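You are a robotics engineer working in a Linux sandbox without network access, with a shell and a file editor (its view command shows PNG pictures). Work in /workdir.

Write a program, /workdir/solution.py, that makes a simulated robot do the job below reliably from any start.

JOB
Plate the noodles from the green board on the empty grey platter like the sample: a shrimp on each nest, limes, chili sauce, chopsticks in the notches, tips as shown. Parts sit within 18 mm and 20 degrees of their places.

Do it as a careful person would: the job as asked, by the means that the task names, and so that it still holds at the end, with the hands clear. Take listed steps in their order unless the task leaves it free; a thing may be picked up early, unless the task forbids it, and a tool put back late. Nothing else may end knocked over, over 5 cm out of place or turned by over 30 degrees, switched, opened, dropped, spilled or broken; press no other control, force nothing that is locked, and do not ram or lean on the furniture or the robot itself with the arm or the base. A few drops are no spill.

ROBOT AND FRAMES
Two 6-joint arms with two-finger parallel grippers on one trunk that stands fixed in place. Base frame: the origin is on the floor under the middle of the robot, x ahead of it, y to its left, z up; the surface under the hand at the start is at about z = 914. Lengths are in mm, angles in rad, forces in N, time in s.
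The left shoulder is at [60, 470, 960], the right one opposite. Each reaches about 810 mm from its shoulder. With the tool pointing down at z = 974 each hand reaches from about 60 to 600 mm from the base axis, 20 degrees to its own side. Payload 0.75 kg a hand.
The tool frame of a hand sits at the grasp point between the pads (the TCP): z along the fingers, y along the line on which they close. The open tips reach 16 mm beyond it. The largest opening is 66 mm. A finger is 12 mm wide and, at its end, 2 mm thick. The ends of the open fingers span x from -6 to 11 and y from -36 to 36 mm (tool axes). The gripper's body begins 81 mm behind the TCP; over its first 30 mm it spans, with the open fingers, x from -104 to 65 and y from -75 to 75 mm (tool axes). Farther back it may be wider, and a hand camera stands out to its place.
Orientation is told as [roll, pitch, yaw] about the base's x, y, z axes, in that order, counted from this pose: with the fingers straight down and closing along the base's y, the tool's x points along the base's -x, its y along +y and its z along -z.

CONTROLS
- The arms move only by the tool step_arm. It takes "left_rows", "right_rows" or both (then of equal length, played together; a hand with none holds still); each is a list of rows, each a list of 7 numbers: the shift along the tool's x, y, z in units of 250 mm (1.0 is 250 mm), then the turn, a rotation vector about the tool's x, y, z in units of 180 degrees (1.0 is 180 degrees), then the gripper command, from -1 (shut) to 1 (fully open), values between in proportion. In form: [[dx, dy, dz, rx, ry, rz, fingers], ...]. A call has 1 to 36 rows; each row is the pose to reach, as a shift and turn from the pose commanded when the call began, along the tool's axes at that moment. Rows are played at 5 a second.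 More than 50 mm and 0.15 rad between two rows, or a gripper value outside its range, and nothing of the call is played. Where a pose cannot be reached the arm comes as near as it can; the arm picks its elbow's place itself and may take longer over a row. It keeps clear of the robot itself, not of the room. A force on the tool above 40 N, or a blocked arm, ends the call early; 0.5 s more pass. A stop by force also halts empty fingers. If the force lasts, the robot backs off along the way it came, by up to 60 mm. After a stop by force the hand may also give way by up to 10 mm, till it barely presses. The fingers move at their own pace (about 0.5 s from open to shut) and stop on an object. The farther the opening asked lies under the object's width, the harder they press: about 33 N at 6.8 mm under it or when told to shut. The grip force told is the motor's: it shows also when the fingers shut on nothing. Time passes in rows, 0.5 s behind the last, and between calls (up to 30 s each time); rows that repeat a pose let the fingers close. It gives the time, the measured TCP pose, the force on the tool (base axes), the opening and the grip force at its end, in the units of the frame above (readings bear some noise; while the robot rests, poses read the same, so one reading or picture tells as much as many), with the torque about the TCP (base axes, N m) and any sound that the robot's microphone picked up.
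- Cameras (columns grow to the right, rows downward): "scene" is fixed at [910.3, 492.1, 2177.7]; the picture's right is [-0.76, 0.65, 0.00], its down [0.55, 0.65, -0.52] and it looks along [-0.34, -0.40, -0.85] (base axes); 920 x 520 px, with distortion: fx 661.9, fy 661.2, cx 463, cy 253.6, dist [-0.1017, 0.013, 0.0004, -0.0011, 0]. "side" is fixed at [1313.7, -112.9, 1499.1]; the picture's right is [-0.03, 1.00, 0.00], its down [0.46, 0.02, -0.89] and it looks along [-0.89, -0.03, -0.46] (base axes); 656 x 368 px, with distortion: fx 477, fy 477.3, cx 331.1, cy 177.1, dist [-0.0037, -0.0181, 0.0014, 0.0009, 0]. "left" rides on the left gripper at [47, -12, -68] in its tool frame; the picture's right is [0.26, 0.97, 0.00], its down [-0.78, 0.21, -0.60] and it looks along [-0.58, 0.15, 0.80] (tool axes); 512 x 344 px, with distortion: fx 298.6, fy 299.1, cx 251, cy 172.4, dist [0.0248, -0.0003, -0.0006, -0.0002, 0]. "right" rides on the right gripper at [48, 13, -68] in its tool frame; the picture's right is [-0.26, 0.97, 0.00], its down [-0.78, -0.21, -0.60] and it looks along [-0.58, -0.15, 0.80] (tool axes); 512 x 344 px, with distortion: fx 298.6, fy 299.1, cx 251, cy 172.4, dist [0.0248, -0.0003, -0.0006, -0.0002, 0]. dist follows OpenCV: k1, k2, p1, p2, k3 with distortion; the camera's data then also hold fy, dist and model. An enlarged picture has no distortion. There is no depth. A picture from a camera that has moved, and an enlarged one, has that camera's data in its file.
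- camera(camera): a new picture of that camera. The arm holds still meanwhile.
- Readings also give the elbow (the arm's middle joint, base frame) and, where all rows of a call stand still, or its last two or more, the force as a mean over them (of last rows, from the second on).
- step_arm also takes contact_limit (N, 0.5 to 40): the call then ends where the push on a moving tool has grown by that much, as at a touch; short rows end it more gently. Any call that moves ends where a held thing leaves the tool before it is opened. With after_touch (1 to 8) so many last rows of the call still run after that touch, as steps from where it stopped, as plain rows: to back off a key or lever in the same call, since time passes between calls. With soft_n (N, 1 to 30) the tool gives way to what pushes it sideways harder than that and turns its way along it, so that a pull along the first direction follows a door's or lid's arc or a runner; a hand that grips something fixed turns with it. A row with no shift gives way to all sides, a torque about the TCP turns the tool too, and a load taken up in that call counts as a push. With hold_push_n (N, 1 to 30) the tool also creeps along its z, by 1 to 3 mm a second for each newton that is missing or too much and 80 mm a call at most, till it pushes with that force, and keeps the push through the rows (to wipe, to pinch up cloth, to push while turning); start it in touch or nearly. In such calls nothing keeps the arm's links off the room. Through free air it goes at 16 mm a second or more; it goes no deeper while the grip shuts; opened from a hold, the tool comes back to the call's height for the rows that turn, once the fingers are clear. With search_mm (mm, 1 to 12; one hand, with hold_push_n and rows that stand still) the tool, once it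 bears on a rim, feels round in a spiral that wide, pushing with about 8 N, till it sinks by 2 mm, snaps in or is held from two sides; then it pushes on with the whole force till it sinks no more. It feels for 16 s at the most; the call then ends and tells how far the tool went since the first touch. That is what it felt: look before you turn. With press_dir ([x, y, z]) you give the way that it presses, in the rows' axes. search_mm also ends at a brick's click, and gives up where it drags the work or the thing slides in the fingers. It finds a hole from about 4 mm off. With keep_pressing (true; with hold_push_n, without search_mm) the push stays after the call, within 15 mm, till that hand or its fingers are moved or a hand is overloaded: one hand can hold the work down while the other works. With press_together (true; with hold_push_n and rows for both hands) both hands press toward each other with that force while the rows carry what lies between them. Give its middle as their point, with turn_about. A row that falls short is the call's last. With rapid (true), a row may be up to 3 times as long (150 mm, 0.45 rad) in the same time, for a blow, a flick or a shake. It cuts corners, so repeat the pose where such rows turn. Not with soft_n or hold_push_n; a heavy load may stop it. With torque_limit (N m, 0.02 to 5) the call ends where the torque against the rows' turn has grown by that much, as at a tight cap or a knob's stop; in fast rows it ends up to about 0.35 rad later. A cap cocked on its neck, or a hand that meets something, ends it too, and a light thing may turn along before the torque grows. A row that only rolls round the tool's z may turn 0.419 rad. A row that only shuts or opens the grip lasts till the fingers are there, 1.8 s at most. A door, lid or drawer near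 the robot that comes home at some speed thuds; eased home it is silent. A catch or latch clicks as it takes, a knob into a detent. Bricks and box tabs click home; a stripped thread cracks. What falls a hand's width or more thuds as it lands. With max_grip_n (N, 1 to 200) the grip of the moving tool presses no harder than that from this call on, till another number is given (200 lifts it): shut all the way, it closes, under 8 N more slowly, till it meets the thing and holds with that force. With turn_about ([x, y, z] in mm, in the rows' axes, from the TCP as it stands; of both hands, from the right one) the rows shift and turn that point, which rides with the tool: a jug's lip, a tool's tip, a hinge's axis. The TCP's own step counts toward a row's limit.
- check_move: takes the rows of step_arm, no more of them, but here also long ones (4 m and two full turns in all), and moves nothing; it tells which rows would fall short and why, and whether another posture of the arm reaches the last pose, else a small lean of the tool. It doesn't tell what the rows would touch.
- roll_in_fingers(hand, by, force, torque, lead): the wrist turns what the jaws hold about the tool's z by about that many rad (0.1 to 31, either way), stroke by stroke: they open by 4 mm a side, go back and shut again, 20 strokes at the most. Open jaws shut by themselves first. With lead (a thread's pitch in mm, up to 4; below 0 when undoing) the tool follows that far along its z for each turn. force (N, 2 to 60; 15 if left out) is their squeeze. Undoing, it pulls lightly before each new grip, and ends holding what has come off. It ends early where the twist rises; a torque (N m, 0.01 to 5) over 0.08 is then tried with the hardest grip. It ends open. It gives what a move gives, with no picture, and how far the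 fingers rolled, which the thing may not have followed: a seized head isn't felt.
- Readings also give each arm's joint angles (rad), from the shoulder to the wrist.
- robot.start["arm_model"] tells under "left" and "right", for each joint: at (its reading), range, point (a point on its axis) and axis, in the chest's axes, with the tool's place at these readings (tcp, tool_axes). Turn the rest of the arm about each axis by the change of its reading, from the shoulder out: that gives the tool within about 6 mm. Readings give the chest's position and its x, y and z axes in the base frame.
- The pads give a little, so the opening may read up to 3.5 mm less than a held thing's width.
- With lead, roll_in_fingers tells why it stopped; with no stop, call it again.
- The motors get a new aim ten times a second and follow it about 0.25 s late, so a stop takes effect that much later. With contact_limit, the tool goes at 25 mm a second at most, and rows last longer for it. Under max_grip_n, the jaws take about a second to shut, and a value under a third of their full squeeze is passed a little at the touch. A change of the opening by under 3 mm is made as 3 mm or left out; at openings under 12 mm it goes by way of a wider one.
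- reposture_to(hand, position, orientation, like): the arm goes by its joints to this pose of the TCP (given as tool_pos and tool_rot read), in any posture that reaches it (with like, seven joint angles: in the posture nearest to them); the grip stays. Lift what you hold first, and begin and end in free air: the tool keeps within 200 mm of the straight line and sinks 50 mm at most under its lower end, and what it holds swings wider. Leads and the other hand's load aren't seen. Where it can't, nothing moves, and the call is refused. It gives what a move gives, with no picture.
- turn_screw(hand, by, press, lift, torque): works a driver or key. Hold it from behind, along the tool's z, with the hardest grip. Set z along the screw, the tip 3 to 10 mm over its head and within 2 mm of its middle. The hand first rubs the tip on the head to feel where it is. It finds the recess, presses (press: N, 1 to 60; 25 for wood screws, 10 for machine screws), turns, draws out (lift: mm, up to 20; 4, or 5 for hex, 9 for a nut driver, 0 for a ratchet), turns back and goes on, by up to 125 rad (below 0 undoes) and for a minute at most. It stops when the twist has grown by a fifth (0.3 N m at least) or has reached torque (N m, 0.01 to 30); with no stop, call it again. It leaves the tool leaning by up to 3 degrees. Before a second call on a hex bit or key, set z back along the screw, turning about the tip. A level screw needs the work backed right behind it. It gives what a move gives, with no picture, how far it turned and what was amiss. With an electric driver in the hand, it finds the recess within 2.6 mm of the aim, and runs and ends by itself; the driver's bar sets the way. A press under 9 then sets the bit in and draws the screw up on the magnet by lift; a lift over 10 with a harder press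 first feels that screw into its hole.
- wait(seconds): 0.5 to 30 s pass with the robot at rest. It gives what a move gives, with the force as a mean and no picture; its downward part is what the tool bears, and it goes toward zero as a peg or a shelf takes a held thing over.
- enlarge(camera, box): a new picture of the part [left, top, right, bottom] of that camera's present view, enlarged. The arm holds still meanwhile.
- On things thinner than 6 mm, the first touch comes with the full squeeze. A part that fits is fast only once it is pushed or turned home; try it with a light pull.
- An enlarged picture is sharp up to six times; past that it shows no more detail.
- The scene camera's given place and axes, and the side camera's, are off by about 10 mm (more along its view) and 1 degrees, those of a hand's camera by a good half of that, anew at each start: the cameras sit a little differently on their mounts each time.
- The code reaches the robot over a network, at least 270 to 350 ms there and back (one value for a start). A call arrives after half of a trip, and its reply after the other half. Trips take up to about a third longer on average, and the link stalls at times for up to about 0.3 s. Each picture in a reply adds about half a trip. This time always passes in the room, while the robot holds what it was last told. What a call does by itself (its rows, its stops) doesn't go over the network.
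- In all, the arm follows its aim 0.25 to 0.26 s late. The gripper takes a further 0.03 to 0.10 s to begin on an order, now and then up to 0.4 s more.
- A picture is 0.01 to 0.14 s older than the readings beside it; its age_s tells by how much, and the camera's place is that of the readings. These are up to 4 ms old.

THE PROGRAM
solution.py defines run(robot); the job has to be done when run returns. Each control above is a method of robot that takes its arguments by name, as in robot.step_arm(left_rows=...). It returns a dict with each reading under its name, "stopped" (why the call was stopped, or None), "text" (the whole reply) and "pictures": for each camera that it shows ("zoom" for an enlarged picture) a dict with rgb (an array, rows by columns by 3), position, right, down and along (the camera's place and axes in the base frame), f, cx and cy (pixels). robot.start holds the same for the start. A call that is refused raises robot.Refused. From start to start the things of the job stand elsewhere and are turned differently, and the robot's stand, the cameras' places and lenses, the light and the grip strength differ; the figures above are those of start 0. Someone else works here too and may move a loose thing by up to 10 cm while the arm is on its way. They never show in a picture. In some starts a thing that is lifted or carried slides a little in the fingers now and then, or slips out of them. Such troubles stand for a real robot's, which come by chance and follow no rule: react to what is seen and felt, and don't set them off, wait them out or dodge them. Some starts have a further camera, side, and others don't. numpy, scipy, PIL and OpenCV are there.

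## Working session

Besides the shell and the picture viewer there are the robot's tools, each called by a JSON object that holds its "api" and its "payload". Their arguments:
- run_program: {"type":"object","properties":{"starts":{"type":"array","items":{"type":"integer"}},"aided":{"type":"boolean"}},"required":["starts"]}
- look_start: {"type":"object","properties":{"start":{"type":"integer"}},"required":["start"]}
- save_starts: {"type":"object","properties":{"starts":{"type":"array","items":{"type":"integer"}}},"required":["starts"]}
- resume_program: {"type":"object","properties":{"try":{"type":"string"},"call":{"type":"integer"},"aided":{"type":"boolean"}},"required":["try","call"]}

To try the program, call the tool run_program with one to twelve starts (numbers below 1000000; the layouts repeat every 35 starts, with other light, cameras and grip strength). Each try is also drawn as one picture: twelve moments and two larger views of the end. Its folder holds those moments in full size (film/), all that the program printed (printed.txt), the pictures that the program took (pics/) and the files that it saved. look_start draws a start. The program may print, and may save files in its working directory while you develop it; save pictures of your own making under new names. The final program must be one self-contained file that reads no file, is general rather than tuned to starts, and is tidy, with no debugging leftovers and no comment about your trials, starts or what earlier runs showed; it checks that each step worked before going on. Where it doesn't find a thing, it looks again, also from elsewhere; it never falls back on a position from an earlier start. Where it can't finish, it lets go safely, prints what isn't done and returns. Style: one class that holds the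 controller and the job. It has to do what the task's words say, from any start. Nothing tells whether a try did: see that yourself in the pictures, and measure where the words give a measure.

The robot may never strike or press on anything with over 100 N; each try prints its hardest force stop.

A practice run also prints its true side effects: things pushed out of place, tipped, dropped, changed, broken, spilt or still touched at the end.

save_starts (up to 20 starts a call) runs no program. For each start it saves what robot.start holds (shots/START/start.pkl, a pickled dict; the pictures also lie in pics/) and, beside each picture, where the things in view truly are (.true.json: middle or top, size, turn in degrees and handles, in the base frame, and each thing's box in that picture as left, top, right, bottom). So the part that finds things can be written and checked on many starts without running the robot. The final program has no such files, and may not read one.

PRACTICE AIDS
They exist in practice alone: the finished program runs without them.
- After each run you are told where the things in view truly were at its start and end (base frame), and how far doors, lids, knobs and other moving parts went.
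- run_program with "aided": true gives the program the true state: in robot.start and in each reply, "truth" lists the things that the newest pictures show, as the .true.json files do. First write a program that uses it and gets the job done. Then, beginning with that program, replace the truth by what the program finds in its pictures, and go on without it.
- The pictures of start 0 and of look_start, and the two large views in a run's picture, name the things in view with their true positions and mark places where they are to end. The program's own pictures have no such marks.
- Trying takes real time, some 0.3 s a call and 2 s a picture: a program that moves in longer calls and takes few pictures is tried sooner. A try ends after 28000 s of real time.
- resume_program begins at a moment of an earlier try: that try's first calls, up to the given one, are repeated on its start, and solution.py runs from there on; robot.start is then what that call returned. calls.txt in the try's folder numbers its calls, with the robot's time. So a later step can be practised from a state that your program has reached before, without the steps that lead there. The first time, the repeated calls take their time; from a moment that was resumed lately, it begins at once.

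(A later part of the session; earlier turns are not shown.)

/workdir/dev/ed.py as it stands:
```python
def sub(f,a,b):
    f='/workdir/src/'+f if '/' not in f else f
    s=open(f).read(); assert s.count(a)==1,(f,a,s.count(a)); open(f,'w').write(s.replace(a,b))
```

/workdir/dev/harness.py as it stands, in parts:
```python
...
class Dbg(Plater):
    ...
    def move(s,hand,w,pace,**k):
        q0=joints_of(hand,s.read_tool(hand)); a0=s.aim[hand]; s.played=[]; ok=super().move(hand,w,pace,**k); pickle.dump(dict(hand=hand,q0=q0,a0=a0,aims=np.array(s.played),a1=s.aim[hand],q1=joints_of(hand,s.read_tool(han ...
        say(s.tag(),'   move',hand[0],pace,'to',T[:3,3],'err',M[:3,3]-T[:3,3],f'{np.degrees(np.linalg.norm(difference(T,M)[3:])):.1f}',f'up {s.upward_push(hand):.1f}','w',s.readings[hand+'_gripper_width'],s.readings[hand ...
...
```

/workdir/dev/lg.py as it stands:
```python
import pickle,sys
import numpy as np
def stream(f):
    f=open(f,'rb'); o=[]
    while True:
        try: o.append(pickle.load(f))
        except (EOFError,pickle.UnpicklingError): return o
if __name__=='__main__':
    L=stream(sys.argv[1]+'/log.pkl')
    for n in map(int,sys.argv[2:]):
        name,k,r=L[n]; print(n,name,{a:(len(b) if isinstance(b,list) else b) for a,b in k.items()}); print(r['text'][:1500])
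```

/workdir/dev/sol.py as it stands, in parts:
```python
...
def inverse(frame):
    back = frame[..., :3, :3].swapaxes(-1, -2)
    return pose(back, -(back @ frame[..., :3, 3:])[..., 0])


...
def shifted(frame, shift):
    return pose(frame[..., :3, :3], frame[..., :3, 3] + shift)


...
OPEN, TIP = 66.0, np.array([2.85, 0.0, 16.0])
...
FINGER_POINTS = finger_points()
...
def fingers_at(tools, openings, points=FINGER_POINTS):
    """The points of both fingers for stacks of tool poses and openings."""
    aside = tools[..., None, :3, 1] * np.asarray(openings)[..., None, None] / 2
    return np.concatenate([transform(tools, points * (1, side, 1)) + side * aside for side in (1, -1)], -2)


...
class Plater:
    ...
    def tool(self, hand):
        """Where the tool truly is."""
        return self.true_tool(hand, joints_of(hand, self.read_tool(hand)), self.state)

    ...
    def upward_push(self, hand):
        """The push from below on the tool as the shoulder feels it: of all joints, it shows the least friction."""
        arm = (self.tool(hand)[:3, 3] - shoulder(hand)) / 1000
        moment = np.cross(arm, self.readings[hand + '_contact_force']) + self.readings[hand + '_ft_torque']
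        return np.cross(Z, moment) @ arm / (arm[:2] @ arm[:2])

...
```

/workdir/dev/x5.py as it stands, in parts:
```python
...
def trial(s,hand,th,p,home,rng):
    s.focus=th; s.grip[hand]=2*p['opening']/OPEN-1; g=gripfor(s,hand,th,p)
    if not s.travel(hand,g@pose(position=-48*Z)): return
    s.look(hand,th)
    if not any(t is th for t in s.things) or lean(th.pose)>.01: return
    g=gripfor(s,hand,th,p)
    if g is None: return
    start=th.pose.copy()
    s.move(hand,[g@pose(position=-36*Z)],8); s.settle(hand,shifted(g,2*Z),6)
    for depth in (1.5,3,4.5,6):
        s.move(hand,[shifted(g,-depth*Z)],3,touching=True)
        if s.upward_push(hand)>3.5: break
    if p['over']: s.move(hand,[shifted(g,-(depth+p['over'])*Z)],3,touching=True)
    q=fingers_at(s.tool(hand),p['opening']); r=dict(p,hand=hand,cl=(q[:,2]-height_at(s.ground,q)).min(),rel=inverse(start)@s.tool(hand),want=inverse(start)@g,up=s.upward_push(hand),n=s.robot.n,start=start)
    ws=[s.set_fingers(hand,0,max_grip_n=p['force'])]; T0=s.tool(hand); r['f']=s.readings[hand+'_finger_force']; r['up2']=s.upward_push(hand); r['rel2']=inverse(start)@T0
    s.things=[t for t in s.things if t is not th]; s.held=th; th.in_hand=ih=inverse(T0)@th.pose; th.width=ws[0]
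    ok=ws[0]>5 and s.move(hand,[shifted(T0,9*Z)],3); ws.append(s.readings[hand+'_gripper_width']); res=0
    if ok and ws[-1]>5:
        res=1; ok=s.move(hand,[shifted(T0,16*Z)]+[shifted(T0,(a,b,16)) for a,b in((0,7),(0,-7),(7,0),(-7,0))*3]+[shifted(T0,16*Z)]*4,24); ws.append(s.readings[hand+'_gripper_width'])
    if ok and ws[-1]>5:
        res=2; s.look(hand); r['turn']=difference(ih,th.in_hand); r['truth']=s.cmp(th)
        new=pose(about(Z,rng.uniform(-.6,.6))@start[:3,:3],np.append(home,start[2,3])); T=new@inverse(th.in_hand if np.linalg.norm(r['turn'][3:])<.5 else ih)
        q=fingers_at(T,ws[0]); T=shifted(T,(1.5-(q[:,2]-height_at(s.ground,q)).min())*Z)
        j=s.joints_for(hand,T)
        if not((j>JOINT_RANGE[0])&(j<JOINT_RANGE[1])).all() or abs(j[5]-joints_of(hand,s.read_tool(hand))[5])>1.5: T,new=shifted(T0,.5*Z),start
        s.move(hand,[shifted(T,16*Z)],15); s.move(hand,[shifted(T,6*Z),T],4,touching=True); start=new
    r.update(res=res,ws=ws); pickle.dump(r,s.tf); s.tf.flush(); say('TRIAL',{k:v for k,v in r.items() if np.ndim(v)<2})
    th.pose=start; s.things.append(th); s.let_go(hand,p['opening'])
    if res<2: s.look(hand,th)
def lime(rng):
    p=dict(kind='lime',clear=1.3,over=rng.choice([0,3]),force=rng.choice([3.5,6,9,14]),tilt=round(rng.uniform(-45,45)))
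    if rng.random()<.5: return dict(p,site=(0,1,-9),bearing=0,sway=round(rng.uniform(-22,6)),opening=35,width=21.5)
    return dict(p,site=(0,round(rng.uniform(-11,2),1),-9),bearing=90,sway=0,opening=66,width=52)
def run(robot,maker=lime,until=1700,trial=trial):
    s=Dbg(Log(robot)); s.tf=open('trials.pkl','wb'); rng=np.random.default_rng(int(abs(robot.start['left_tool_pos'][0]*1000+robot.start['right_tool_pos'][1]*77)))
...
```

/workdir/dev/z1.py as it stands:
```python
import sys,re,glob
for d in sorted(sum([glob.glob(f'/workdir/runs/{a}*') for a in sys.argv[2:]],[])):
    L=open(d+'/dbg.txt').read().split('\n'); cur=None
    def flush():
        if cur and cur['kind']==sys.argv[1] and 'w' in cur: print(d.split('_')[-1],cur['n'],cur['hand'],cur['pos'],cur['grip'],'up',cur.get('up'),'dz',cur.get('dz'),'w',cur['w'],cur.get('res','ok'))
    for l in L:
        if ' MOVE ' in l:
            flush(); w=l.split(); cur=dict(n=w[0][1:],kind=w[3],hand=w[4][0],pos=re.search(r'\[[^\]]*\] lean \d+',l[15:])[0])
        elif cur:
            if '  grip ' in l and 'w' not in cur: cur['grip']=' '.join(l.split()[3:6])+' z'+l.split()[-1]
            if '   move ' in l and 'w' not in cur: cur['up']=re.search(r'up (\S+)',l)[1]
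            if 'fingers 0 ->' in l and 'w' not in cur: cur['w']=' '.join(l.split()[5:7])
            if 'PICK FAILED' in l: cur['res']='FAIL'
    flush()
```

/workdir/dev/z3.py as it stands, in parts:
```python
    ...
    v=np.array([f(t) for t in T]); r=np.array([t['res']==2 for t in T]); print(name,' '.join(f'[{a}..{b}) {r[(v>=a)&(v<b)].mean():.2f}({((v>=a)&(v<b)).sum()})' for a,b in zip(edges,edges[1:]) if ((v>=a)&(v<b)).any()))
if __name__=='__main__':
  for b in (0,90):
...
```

```bash
cd /workdir; cat > dev/z4.py <<'E'
from z3 import *
T=[t for t in A if t['bearing']==0 and -14<=t['sway']<=-3 and t['force']>4]
for t in sorted(T,key=lambda t:(t['run'],t['res'])):
    R=t['rel2']; sw=np.degrees(np.arcsin(R[2,1]*np.sign(R[1,1]))); tips=fingers_at(R,t['ws'][0],FINGER_POINTS[:6]); 
    a,b=sorted([tips[:6],tips[6:]],key=lambda p:p[:,1].mean())
    print(f"{t['run']:>3} r{t['res']} F{t['force']:.0f}/{t['f']:.0f} sw{t['sway']}/{sw:.0f} t{t['tilt']} up{t['up']:.0f}>{t['up2']:.0f} cl{t['cl']:.1f} za{a[:,2].min()+10.4:.1f} zs{b[:,2].min()+10.4:.1f} x{b[b[:,2].argmin(),0]:.0f} w",*t['ws'],'fl%.0f'%t['start'][2,3],end=' | ' if 0 else '\n')
E
cd dev; python z4.py 021 | tail -n +11
```

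```text
 11 r0 F14/13 sw-9/-9 t-33 up16>14 cl2.5 za5.6 zs2.4 x-5 w 19.1 0.0 fl924
 11 r1 F9/7 sw-7/-7 t30 up15>11 cl2.2 za5.6 zs2.7 x0 w 20.7 13.4 0.0 fl924
 11 r1 F6/4 sw-4/-4 t7 up14>12 cl2.1 za3.9 zs2.1 x1 w 22.0 15.4 0.0 fl924
 11 r1 F9/8 sw-3/-3 t25 up14>9 cl2.4 za4.2 zs2.8 x1 w 22.2 15.0 0.0 fl924
 11 r1 F6/5 sw-7/-7 t-4 up7>8 cl2.5 za4.9 zs2.2 x-6 w 20.9 13.2 0.0 fl924
 11 r1 F14/14 sw-10/-10 t42 up7>6 cl3.5 za7.3 zs3.5 x2 w 19.4 11.4 0.0 fl924
 11 r1 F9/8 sw-3/-3 t-22 up14>11 cl2.1 za3.7 zs2.6 x-5 w 20.9 11.7 0.0 fl924
 11 r2 F9/8 sw-9/-9 t12 up6>4 cl2.1 za6.0 zs2.4 x5 w 19.8 18.9 18.9 fl924
 11 r2 F14/12 sw-7/-7 t6 up14>12 cl1.7 za4.8 zs2.2 x3 w 20.0 19.8 19.8 fl924
 11 r2 F14/15 sw-10/-10 t25 up13>7 cl2.3 za6.6 zs2.8 x2 w 19.4 19.6 19.4 fl924
 11 r2 F6/6 sw-12/-13 t16 up16>6 cl2.1 za7.2 zs2.4 x1 w 20.0 19.8 19.6 fl924
117 r0 F14/14 sw-3/-4 t22 up5>6 cl0.1 za2.8 zs1.5 x7 w 19.2 0.0 fl924
117 r0 F14/14 sw-13/-13 t28 up6>3 cl1.1 za6.4 zs2.0 x5 w 17.7 0.0 fl934
117 r2 F14/12 sw-10/-10 t38 up4>3 cl0.9 za4.8 zs1.0 x4 w 19.2 19.2 19.2 fl924
117 r2 F14/14 sw-8/-8 t38 up4>4 cl1.7 za4.5 zs1.5 x4 w 19.6 19.6 19.6 fl934
117 r2 F6/6 sw-9/-9 t9 up9>4 cl1.0 za4.4 zs0.9 x3 w 20.3 20.3 20.3 fl934
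117 r2 F14/13 sw-4/-4 t32 up7>6 cl0.2 za2.0 zs0.5 x5 w 20.3 20.3 20.3 fl924
 12 r0 F9/6 sw-13/-14 t-18 up14>9 cl-0.2 za4.7 zs-0.3 x-4 w 19.6 0.0 fl924
 12 r1 F14/12 sw-4/-4 t-13 up10>6 cl-0.4 za2.0 zs0.4 x-4 w 19.8 6.6 0.0 fl924
 12 r2 F6/5 sw-5/-5 t7 up5>3 cl-0.2 za1.7 zs-0.4 x5 w 20.9 20.9 20.9 fl924
 12 r2 F14/12 sw-7/-7 t28 up4>2 cl-0.4 za2.5 zs-0.2 x5 w 19.6 19.6 19.6 fl924
 12 r2 F9/6 sw-13/-13 t21 up13>7 cl0.5 za5.3 zs0.7 x6 w 18.7 18.7 18.7 fl924
 12 r2 F14/12 sw-7/-7 t11 up5>2 cl0.0 za2.7 zs-0.0 x6 w 19.8 19.4 19.4 fl924
 12 r2 F6/4 sw-4/-4 t40 up6>3 cl0.4 za2.0 zs0.3 x5 w 21.1 20.9 20.9 fl924
 12 r2 F6/6 sw-9/-9 t-21 up7>4 cl-0.2 za3.8 zs0.3 x-3 w 19.8 19.8 19.8 fl924
 12 r2 F9/8 sw-9/-9 t-12 up5>7 cl-0.0 za3.3 zs-0.1 x-4 w 19.8 19.8 19.8 fl924
 12 r2 F14/12 sw-9/-9 t4 up14>10 cl-0.5 za3.1 zs-0.2 x5 w 19.8 19.8 19.8 fl924
152 r0 F6/6 sw-6/-6 t-7 up13>9 cl0.5 za3.2 zs0.8 x-7 w 20.4 9.5 fl924
152 r0 F9/7 sw-13/-13 t-22 up5>3 cl1.2 za6.2 zs1.8 x-5 w 18.1 0.0 fl934
152 r0 F6/6 sw-9/-9 t29 up7>6 cl1.5 za4.7 zs1.4 x6 w 19.6 15.0 fl924
152 r0 F6/4 sw-7/-7 t14 up7>9 cl0.9 za3.9 zs1.1 x5 w 20.5 0.0 fl924
152 r1 F6/4 sw-3/-3 t29 up9>15 cl1.6 za2.7 zs1.2 x3 w 28.1 13.9 0.0 fl924
152 r1 F9/8 sw-11/-11 t-8 up9>6 cl1.1 za5.7 zs1.6 x-6 w 19.1 11.8 0.0 fl924
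152 r1 F14/12 sw-11/-11 t-27 up4>3 cl1.3 za5.2 zs1.3 x-4 w 18.9 6.0 0.0 fl934
152 r2 F6/5 sw-9/-9 t10 up6>5 cl1.2 za5.4 zs1.9 x4 w 19.9 19.9 19.9 fl924
152 r2 F6/6 sw-14/-14 t33 up10>13 cl1.2 za6.4 zs1.4 x5 w 19.1 18.9 18.9 fl924
187 r0 F6/6 sw-7/-7 t-9 up11>9 cl0.4 za3.3 zs0.5 x-3 w 20.3 11.7 fl934
187 r0 F6/6 sw-14/-14 t-31 up7>5 cl0.3 za5.7 zs0.6 x-2 w 19.1 0.0 fl934
187 r1 F14/13 sw-14/-14 t-35 up6>5 cl0.9 za6.0 zs1.0 x-3 w 18.3 5.1 0.0 fl934
187 r2 F6/6 sw-14/-14 t34 up5>2 cl1.2 za6.8 zs1.6 x5 w 19.1 18.3 18.3 fl934
 43 r0 F14/13 sw-10/-10 t-38 up10>6 cl3.6 za7.3 zs3.6 x-6 w 18.9 0.0 fl924
 43 r0 F9/7 sw-4/-4 t2 up13>12 cl2.3 za4.2 zs2.4 x6 w 21.6 7.0 fl924
 43 r0 F14/14 sw-4/-4 t-29 up5>7 cl3.0 za4.5 zs2.9 x-4 w 20.5 0.0 fl924
 43 r0 F14/14 sw-3/-4 t6 up16>14 cl2.3 za4.0 zs2.5 x3 w 20.8 0.5 fl924
 43 r0 F9/8 sw-12/-12 t-33 up8>6 cl3.5 za7.9 zs3.6 x-5 w 19.2 11.1 fl924
 43 r0 F6/4 sw-11/-11 t-29 up14>12 cl3.3 za7.3 zs3.2 x-6 w 19.2 0.0 fl924
 43 r0 F6/3 sw-4/-4 t32 up10>8 cl2.8 za4.8 zs3.1 x4 w 21.9 13.2 fl924
 43 r0 F6/6 sw-14/-14 t-30 up8>6 cl3.5 za8.7 zs3.7 x-5 w 18.9 0.0 fl924
 43 r1 F9/8 sw-6/-6 t-4 up16>12 cl2.4 za5.1 zs2.6 x-8 w 20.8 11.3 0.0 fl924
 43 r1 F6/5 sw-10/-10 t25 up13>11 cl2.7 za7.0 zs3.0 x2 w 20.2 11.6 0.0 fl924
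 43 r2 F9/8 sw-9/-9 t42 up6>6 cl3.4 za6.8 zs3.4 x3 w 20.2 20.0 20.0 fl924
 43 r2 F9/7 sw-11/-11 t26 up14>10 cl3.0 za7.2 zs3.0 x1 w 20.0 19.4 19.4 fl924
 47 r1 F6/5 sw-7/-7 t-18 up14>17 cl0.8 za3.9 zs0.4 x-3 w 27.0 14.8 0.0 fl924
 47 r2 F9/8 sw-4/-4 t36 up5>7 cl0.4 za2.2 zs0.7 x6 w 20.5 20.3 20.0 fl924
 47 r2 F6/4 sw-13/-13 t-26 up5>4 cl1.2 za6.7 zs2.0 x-4 w 19.0 12.2 12.2 fl924
 47 r2 F6/7 sw-8/-8 t24 up6>7 cl0.7 za3.6 zs0.5 x4 w 20.3 20.3 20.3 fl924
  8 r0 F6/4 sw-4/-4 t38 up9>8 cl2.4 za4.4 zs2.7 x1 w 21.8 12.2 fl924
  8 r0 F14/12 sw-6/-6 t-10 up8>6 cl2.1 za4.5 zs2.1 x-4 w 19.6 0.0 fl924
  8 r0 F14/13 sw-8/-8 t-42 up14>10 cl2.9 za5.6 zs2.7 x-6 w 18.9 0.0 fl924
  8 r0 F14/12 sw-6/-6 t-40 up6>8 cl2.8 za4.9 zs2.8 x-5 w 19.6 0.0 fl924
  8 r0 F14/12 sw-13/-13 t-41 up10>8 cl2.7 za7.1 zs2.6 x-6 w 17.8 0.0 fl924
  8 r1 F9/7 sw-14/-14 t-12 up11>5 cl1.8 za7.4 zs2.6 x-5 w 18.1 8.5 0.0 fl924
  8 r1 F9/8 sw-3/-3 t-24 up5>5 cl1.9 za3.1 zs1.8 x-4 w 20.7 9.2 0.0 fl924
  8 r2 F14/12 sw-6/-6 t12 up14>8 cl2.0 za4.7 zs2.4 x2 w 20.0 20.0 19.6 fl924
  8 r2 F9/9 sw-8/-8 t4 up14>14 cl1.9 za5.1 zs1.9 x3 w 20.7 20.4 20.4 fl924
  8 r2 F6/5 sw-7/-7 t3 up11>10 cl1.4 za4.6 zs2.0 x3 w 21.1 21.1 21.1 fl924
  8 r2 F6/5 sw-14/-14 t28 up11>6 cl2.1 za7.6 zs2.4 x3 w 19.6 19.2 19.2 fl924
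 82 r0 F14/12 sw-3/-4 t2 up12>6 cl0.9 za2.4 zs1.0 x6 w 20.8 0.0 fl934
 82 r0 F6/5 sw-9/-8 t-26 up12>7 cl1.4 za4.8 zs1.7 x-4 w 19.8 0.0 fl924
 82 r1 F14/13 sw-8/-8 t-8 up5>4 cl1.1 za4.9 zs1.9 x-3 w 19.2 12.2 0.0 fl924
 82 r1 F14/13 sw-10/-10 t-11 up8>6 cl1.0 za5.3 zs1.6 x-4 w 18.9 10.9 0.0 fl924
 82 r1 F14/12 sw-14/-14 t-8 up8>3 cl0.7 za6.5 zs1.8 x-4 w 17.9 11.8 0.0 fl934
 82 r1 F14/12 sw-3/-3 t-9 up5>9 cl0.7 za3.0 zs1.8 x-3 w 19.5 13.8 0.0 fl924
 82 r2 F9/8 sw-6/-6 t-14 up12>9 cl0.5 za2.9 zs0.6 x-7 w 19.8 19.8 19.8 fl924
 82 r2 F14/12 sw-5/-5 t-25 up11>6 cl1.2 za3.3 zs1.3 x-2 w 19.8 19.8 19.8 fl934
 82 r2 F9/7 sw-4/-4 t25 up3>0 cl1.1 za3.1 zs1.5 x6 w 20.5 20.2 20.2 fl934
 82 r2 F14/12 sw-3/-3 t12 up10>8 cl0.5 za1.9 zs0.7 x7 w 20.5 19.5 19.5 fl934
 82 r2 F6/6 sw-6/-6 t-1 up5>6 cl1.1 za3.5 zs1.2 x-4 w 20.8 21.1 21.1 fl924
 82 r2 F9/6 sw-9/-9 t-40 up7>4 cl0.8 za4.4 zs1.1 x-2 w 20.2 20.2 20.2 fl924
 82 r2 F6/6 sw-5/-5 t8 up14>14 cl0.7 za2.4 zs0.5 x6 w 20.8 20.8 20.8 fl924
 82 r2 F6/3 sw-4/-4 t6 up6>5 cl0.7 za2.2 zs0.7 x6 w 21.8 20.2 20.2 fl924
 82 r2 F6/7 sw-6/-6 t0 up13>12 cl0.4 za2.6 zs0.2 x-4 w 21.4 21.4 21.4 fl924
  9 r0 F14/12 sw-6/-5 t-3 up11>8 cl0.1 za2.0 zs0.1 x-5 w 20.4 0.0 fl924
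  9 r0 F9/7 sw-8/-7 t-18 up13>6 cl0.4 za3.4 zs0.6 x-3 w 20.1 0.0 fl924
  9 r0 F14/14 sw-11/-10 t-16 up14>9 cl0.1 za4.2 zs0.6 x-4 w 18.8 0.0 fl924
  9 r0 F9/8 sw-13/-13 t21 up10>6 cl0.7 za5.2 zs0.7 x7 w 18.4 9.3 fl924
  9 r1 F6/5 sw-3/-3 t-34 up6>4 cl1.0 za2.5 zs1.5 x-2 w 21.1 14.4 0.0 fl924
  9 r1 F6/5 sw-3/-3 t-4 up7>6 cl0.3 za1.4 zs0.2 x-4 w 21.4 13.0 0.0 fl924
  9 r1 F9/8 sw-7/-7 t-10 up15>10 cl0.1 za3.1 zs0.4 x-2 w 20.2 7.3 0.0 fl924
  9 r1 F14/13 sw-6/-6 t-26 up13>9 cl1.0 za3.4 zs1.1 x-0 w 19.9 9.6 0.0 fl924
  9 r2 F9/7 sw-9/-8 t13 up10>7 cl0.1 za3.0 zs-0.0 x4 w 19.6 19.6 19.6 fl924
  9 r2 F6/6 sw-8/-8 t36 up9>6 cl0.7 za3.6 zs0.7 x5 w 19.9 19.9 19.9 fl924
  9 r2 F6/5 sw-9/-9 t15 up5>6 cl0.5 za3.8 zs0.4 x4 w 19.9 19.5 19.5 fl924
  9 r2 F9/8 sw-3/-2 t40 up6>5 cl0.5 za1.7 zs0.7 x4 w 20.8 18.6 18.4 fl924
```

```bash
cd /workdir; cat > dev/z5.py <<'E'
from z3 import *
def plot(T,fx,fy,xr,yr,label):
    W=520; im=np.full((W,W,3),255,np.uint8)
    P=lambda x,y:(int(30+(x-xr[0])/(xr[1]-xr[0])*(W-40)),int(W-30-(y-yr[0])/(yr[1]-yr[0])*(W-50)))
    for x in np.linspace(*xr,7): cv2.line(im,P(x,yr[0]),P(x,yr[1]),(225,)*3); cv2.putText(im,f'{x:.0f}',(P(x,0)[0]-8,W-10),0,.4,(0,0,0))
    for y in np.linspace(*yr,7): cv2.line(im,P(xr[0],y),P(xr[1],y),(225,)*3); cv2.putText(im,f'{y:.0f}',(2,P(0,y)[1]),0,.4,(0,0,0))
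    for t in T:
        c=(0,160,0) if t['res']==2 else (0,0,230); cv2.circle(im,P(fx(t),fy(t)),int(2+t['force']/3),c,-1 if t['up']<10 else 1)
    cv2.putText(im,label,(40,14),0,.5,(0,0,0)); return im
tip=lambda t:(t['rel']@np.append(TIP,1))[:3]
if __name__=='__main__':
    C=[t for t in A if t['bearing']==0 and t['force']>4]; L=[t for t in A if t['bearing']==90 and t['force']>4 and t['ws'][0]<54]
    cv2.imwrite('/workdir/pics/map.png',np.hstack([plot(C,lambda t:t['tilt'],lambda t:t['sway'],(-45,45),(-24,6),'cross: tilt, sway'),plot(L,lambda t:t['tilt'],lambda t:tip(t)[1],(-45,45),(-14,4),'length: tilt, tip y')]))
E
cd dev; python z5.py 021 >/dev/null
```

```text
(no output)
```

View /workdir/pics/map.png

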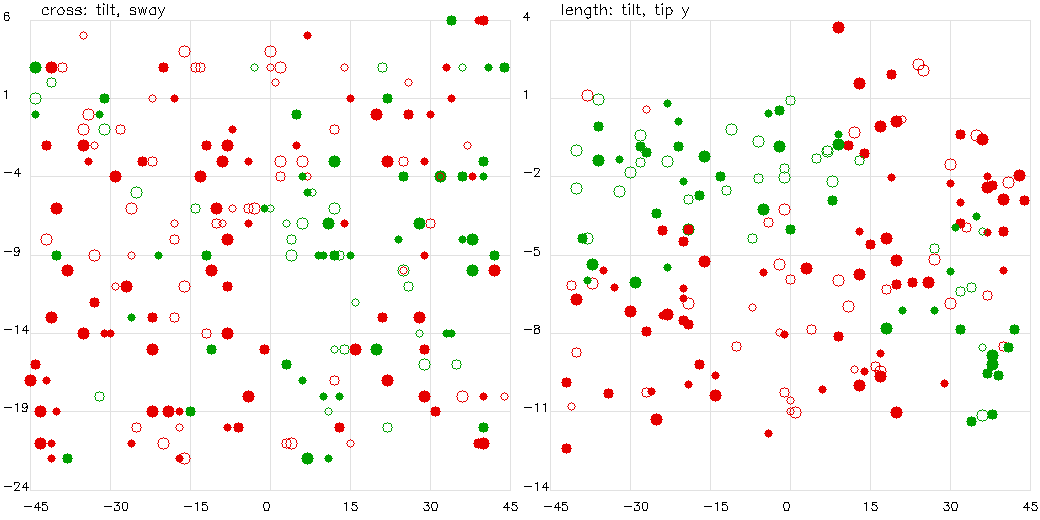

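```bash
cd /workdir; cat > dev/z6.py <<'E'
from z5 import *
L=[t for t in A if t['bearing']==90]
print('stall'); 
for F in (3.5,6,9,14): print(F,[f"{np.mean([t['ws'][0]>54 for t in L if t['force']==F and lo<=t['up']<hi] or [np.nan]):.2f}" for lo,hi in ((0,7),(7,11),(11,30))])
G=[t for t in L if t['tilt']<=8 and -3.7<tip(t)[1]<1 or t['tilt']>=28 and -11<tip(t)[1]<-5.7]
tab(G,'force',lambda t:t['force'],[0,4,7,10,20]); tab([t for t in G if t['force']>4],'up',lambda t:t['up'],[0,7,11,30])
for t in sorted(G,key=lambda t:t['tilt']):
    if t['force']>4: print(t['run'],t['tilt'],f"y{tip(t)[1]:.1f} F{t['force']} up{t['up']:.0f}",t['ws'],t['res'],np.round(np.degrees(t['turn'][3:])) if 'turn' in t else '',t.get('truth','').split('tilt')[-1])
E
cd dev; python z6.py 021 | tail -n +11
```

```text
stall
3.5 ['0.35', '0.65', '0.96']
6 ['0.04', '0.45', '0.75']
9 ['0.00', '0.00', '0.23']
14 ['0.00', '0.00', '0.00']
force [0..4) 0.16(19) [4..7) 0.40(15) [7..10) 0.86(28) [10..20) 0.90(20)
up [0..7) 0.89(18) [7..11) 0.76(17) [11..30) 0.68(28)
8 -44 y-3.5 F6.0 up11 [64.8, 50.0, 0.0] 1  
47 -40 y-1.0 F14.0 up13 [49.7, 49.1, 49.1] 2 [ 2. -0. -0.]  2/0
47 -40 y-2.5 F14.0 up13 [50.2, 49.9, 49.9] 2 [-5. -2. -3.]  5/0
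12 -36 y-0.1 F9.0 up8 [51.0, 50.2, 50.2] 2 [ 3.  1. -0.]  3/0
152 -36 y-1.4 F14.0 up6 [49.7, 49.5, 49.5] 2 [ 4. -4.  0.]  5/0
8 -36 y1.0 F14.0 up15 [47.4, 47.4, 47.4] 2 [ 1. -7.  2.]  7/0
12 -32 y-1.3 F6.0 up4 [50.8, 50.8, 50.8] 2 [ 6.  1. -1.]  6/0
47 -32 y-2.6 F14.0 up13 [50.4, 49.9, 49.9] 2 [ 7. -0. -1.]  6/0
43 -30 y-1.8 F14.0 up14 [49.7, 49.4, 49.4] 2 [-0. -2. -0.]  2/0
117 -28 y-0.9 F9.0 up3 [50.2, 50.2, 50.2] 2 [-4. -4. -6.]  5/1
47 -28 y-0.4 F14.0 up12 [50.2, 49.7, 49.7] 2 [ 3. -0.  1.]  3/0
9 -28 y-1.5 F9.0 up12 [50.2, 49.8, 49.8] 2 [-1. -5. -4.]  5/0
117 -27 y-1.1 F9.0 up7 [50.7, 50.9, 50.4] 2 [ 5.  0. -0.]  5/7
152 -27 y0.6 F6.0 up10 [49.7, 40.8] 0  
152 -25 y-3.4 F9.0 up7 [51.1, 50.3, 50.3] 2 [1. 2. 1.]  3/0
117 -23 y-1.4 F14.0 up12 [50.2, 49.6, 49.6] 2 [ 2. -2. -2.]  3/0
9 -23 y0.8 F6.0 up4 [49.6, 48.3, 48.3] 2 [-1. -5.  7.]  5/1
117 -21 y-0.8 F9.0 up4 [50.7, 50.4, 50.4] 2 [2. 0. 2.]  2/0
152 -21 y0.1 F6.0 up7 [51.2, 50.4, 50.4] 2 [ 1.  2. -2.]  2/0
43 -21 y-0.1 F6.0 up14 [64.3, 51.3, 0.0] 1  
11 -20 y-2.2 F6.0 up6 [52.1, 51.3, 51.3] 2 [-1.  6. -1.]  5/0
117 -19 y-2.9 F9.0 up11 [51.7, 50.7, 50.7] 2 [ 4. -2. -2.]  5/0
117 -19 y0.0 F6.0 up6 [59.5, 47.7, 0.0] 1  
12 -17 y0.7 F9.0 up14 [58.7, 43.6, 0.0] 1  
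47 -17 y-2.7 F9.0 up7 [51.7, 51.5, 51.5] 2 [ 2.  4. -2.]  4/0
117 -16 y-1.2 F14.0 up5 [49.8, 49.2, 49.2] 2 [-0.  4. -1.]  4/0
47 -14 y-2.4 F6.0 up14 [61.1, 46.5, 0.0] 1  
152 -13 y-2.0 F9.0 up6 [51.7, 51.0, 51.0] 2 [-1.  1.  0.]  1/0
117 -12 y-2.5 F9.0 up13 [51.7, 50.9, 50.9] 2 [-2.  8. -3.]  8/0
43 -11 y-0.2 F14.0 up12 [50.0, 49.7, 49.7] 2 [-3.  9. -5.]  9/0
82 -6 y-0.6 F14.0 up13 [49.9, 49.3, 49.3] 2 [-1.  2. -1.]  3/0
9 -6 y-2.1 F9.0 up14 [51.1, 50.1, 50.1] 2 [ 5.  1. -0.]  5/0
11 -5 y-3.2 F14.0 up7 [50.2, 49.7, 49.7] 2 [1. 2. 0.]  2/0
9 -4 y0.4 F6.0 up6 [50.9, 50.7, 50.7] 2 [-1. -1. -0.]  2/0
117 -2 y-0.8 F14.0 up4 [49.6, 49.2, 49.2] 2 [-1.  4. -3.]  4/0
82 -2 y0.5 F9.0 up8 [50.9, 50.2, 50.2] 2 [ 0.  4. -2.]  4/0
11 -1 y-3.3 F14.0 up14 [49.9, 30.6] 0  
43 -1 y-1.7 F9.0 up13 [51.3, 50.8, 51.0] 2 [-0.  1. -1.]  1/0
9 -1 y-2.0 F14.0 up15 [49.8, 49.5, 49.5] 2 [-2. -0. -1.]  1/0
8 0 y0.9 F9.0 up10 [50.3, 49.6, 49.6] 2 [-1.  2. -1.]  3/0
43 2 y-1.7 F6.0 up8 [64.3, 50.5, 0.0] 1  
117 5 y-1.3 F9.0 up11 [50.9, 50.4, 50.4] 2 [-3.  7. -5.]  8/0
11 6 y-1.3 F9.0 up15 [60.3, 45.8, 20.5] 1  
12 7 y-1.0 F9.0 up12 [50.6, 50.4, 50.4] 2 [ 0. -5.  3.]  5/0
82 7 y-1.0 F14.0 up11 [48.0, 46.7, 46.7] 2 [ 4.  5. -6.]  6/1
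187 8 y-2.9 F9.0 up7 [50.3, 50.3, 50.3] 2 [ 4.  5. -0.]  6/0
82 8 y-2.2 F14.0 up14 [49.6, 49.3, 49.3] 2 [-1.  9. -8.]  9/0
152 29 y-9.9 F6.0 up4 [45.6, 37.4] 0  
11 30 y-6.9 F14.0 up11 [11.0, 0.0] 0  
12 32 y-7.9 F9.0 up6 [50.8, 50.4, 49.9] 2 [-1. -0.  1.]  1/0
43 32 y-6.4 F9.0 up14 [50.8, 50.5, 50.5] 2 [-0.  0.  2.]  0/0
43 34 y-6.3 F9.0 up15 [50.8, 50.5, 50.2] 2 [-0.  1.  0.]  1/0
82 35 y-7.6 F6.0 up12 [59.2, 47.4, 0.0] 1  
47 36 y-8.5 F6.0 up11 [51.2, 51.0, 51.0] 2 [-1. -1.  4.]  1/0
117 37 y-9.6 F9.0 up8 [50.7, 50.5, 50.5] 2 [-0.  8. -5.]  8/0
82 37 y-6.6 F9.0 up11 [48.3, 15.7] 0  
117 38 y-9.2 F14.0 up5 [49.6, 49.6, 49.4] 2 [-1.  2. -2.]  2/0
47 38 y-8.9 F14.0 up6 [49.7, 49.7, 49.7] 2 [-1.  1. -2.]  1/0
12 39 y-9.6 F9.0 up8 [51.5, 50.4, 50.4] 2 [ 1. -1.  0.]  2/0
117 40 y-8.5 F9.0 up11 [51.1, 50.4, 27.4] 1  
43 41 y-8.5 F9.0 up8 [51.3, 50.8, 50.8] 2 [-1. -1.  5.]  2/0
9 41 y-8.5 F6.0 up12 [60.6, 45.0, 0.0] 1  
12 42 y-7.9 F9.0 up9 [49.9, 49.7, 49.7] 2 [-1.  2. -7.]  2/0
```

```bash
cd /workdir
cd dev; python - <<'E'
from ed import sub
f='/workdir/dev/x5.py'
sub(f,"""    for depth in (1.5,3,4.5,6):
        s.move(hand,[shifted(g,-depth*Z)],3,touching=True)
        if s.upward_push(hand)>3.5: break
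    if p['over']: s.move(hand,[shifted(g,-(depth+p['over'])*Z)],3,touching=True)
""","""    for depth in (0,1,2,3,4,5,6,7):
        s.move(hand,[shifted(g,-depth*Z)],3,touching=True)
        if s.upward_push(hand)>3.5 and depth: break
    p['touch']=inverse(start)@s.tool(hand)
    if p['hover']: s.move(hand,[shifted(s.tool(hand),p['hover']*Z)],3,touching=True)
""")
sub(f,"""    p=dict(kind='lime',clear=1.3,over=rng.choice([0,3]),force=rng.choice([3.5,6,9,14]),tilt=round(rng.uniform(-45,45)))
    if rng.random()<.5: return dict(p,site=(0,1,-9),bearing=0,sway=round(rng.uniform(-22,6)),opening=35,width=21.5)
    return dict(p,site=(0,round(rng.uniform(-11,2),1),-9),bearing=90,sway=0,opening=66,width=52)
""","""    p=dict(kind='lime',clear=1.3,over=0,hover=0,force=rng.choice([9,12]),tilt=round(rng.uniform(-48,48)))
    if rng.random()<.65: return dict(p,site=(round(rng.uniform(-9,15),1),1,-9),bearing=0,sway=round(rng.uniform(-13,-5)),opening=35,width=21.5)
    y=rng.uniform(-4,2.5)+np.interp(p['tilt'],(5,35),(0,-6))
    return dict(p,site=(0,round(y,1),-9),bearing=90,sway=0,opening=66,width=52,hover=rng.choice([0,2,3.5,5]))
""")
E
sed -i 's/for a in sys.argv\[2:\]/for a in sys.argv[2:]/' z1.py; cd ..; grep -n "sights" dev/harness.py | cut -c1-80; sed -i "s/^    mv=None/    mv=None; sights=()/" dev/harness.py; tail -c 600 runs/021_start46/calls.txt; grep -c . runs/021_start46/dbg.txt; cat runs/021_start46/printed.txt | tail -5
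```

```text
51:        say(s.tag(),'  see',view.name,' '.join(f'{x.name[0]}{x.share*10:.0f}'
56:        ok=super().calibrate(); G=s.gauge(); say(s.tag(),'calibrated',ok,'vot
58:        D={k:v for k,v in s.__dict__.items() if k not in('robot','mv','sights
24.8 s step_arm
9 28.4 s step_arm
10 28.8 s camera
11 32.9 s step_arm
12 33.3 s camera
13 37.6 s step_arm
14 37.9 s camera
15 41.9 s step_arm
16 42.2 s camera
17 47.8 s step_arm
18 48.1 s camera
19 52.7 s step_arm
20 53.1 s camera
21 59.0 s step_arm
22 59.4 s camera
23 66.1 s step_arm
24 74.3 s step_arm
25 79.5 s step_arm
26 79.9 s camera
27 83.4 s step_arm
28 83.8 s camera
29 88.2 s step_arm
30 88.5 s camera
31 92.3 s step_arm
32 92.7 s camera
33 97.9 s step_arm
34 98.2 s camera
35 102.6 s step_arm
36 102.9 s camera
37 108.5 s step_arm
38 108.8 s camera
39 115.7 s step_arm
40 117.8 s enlarge
19
```

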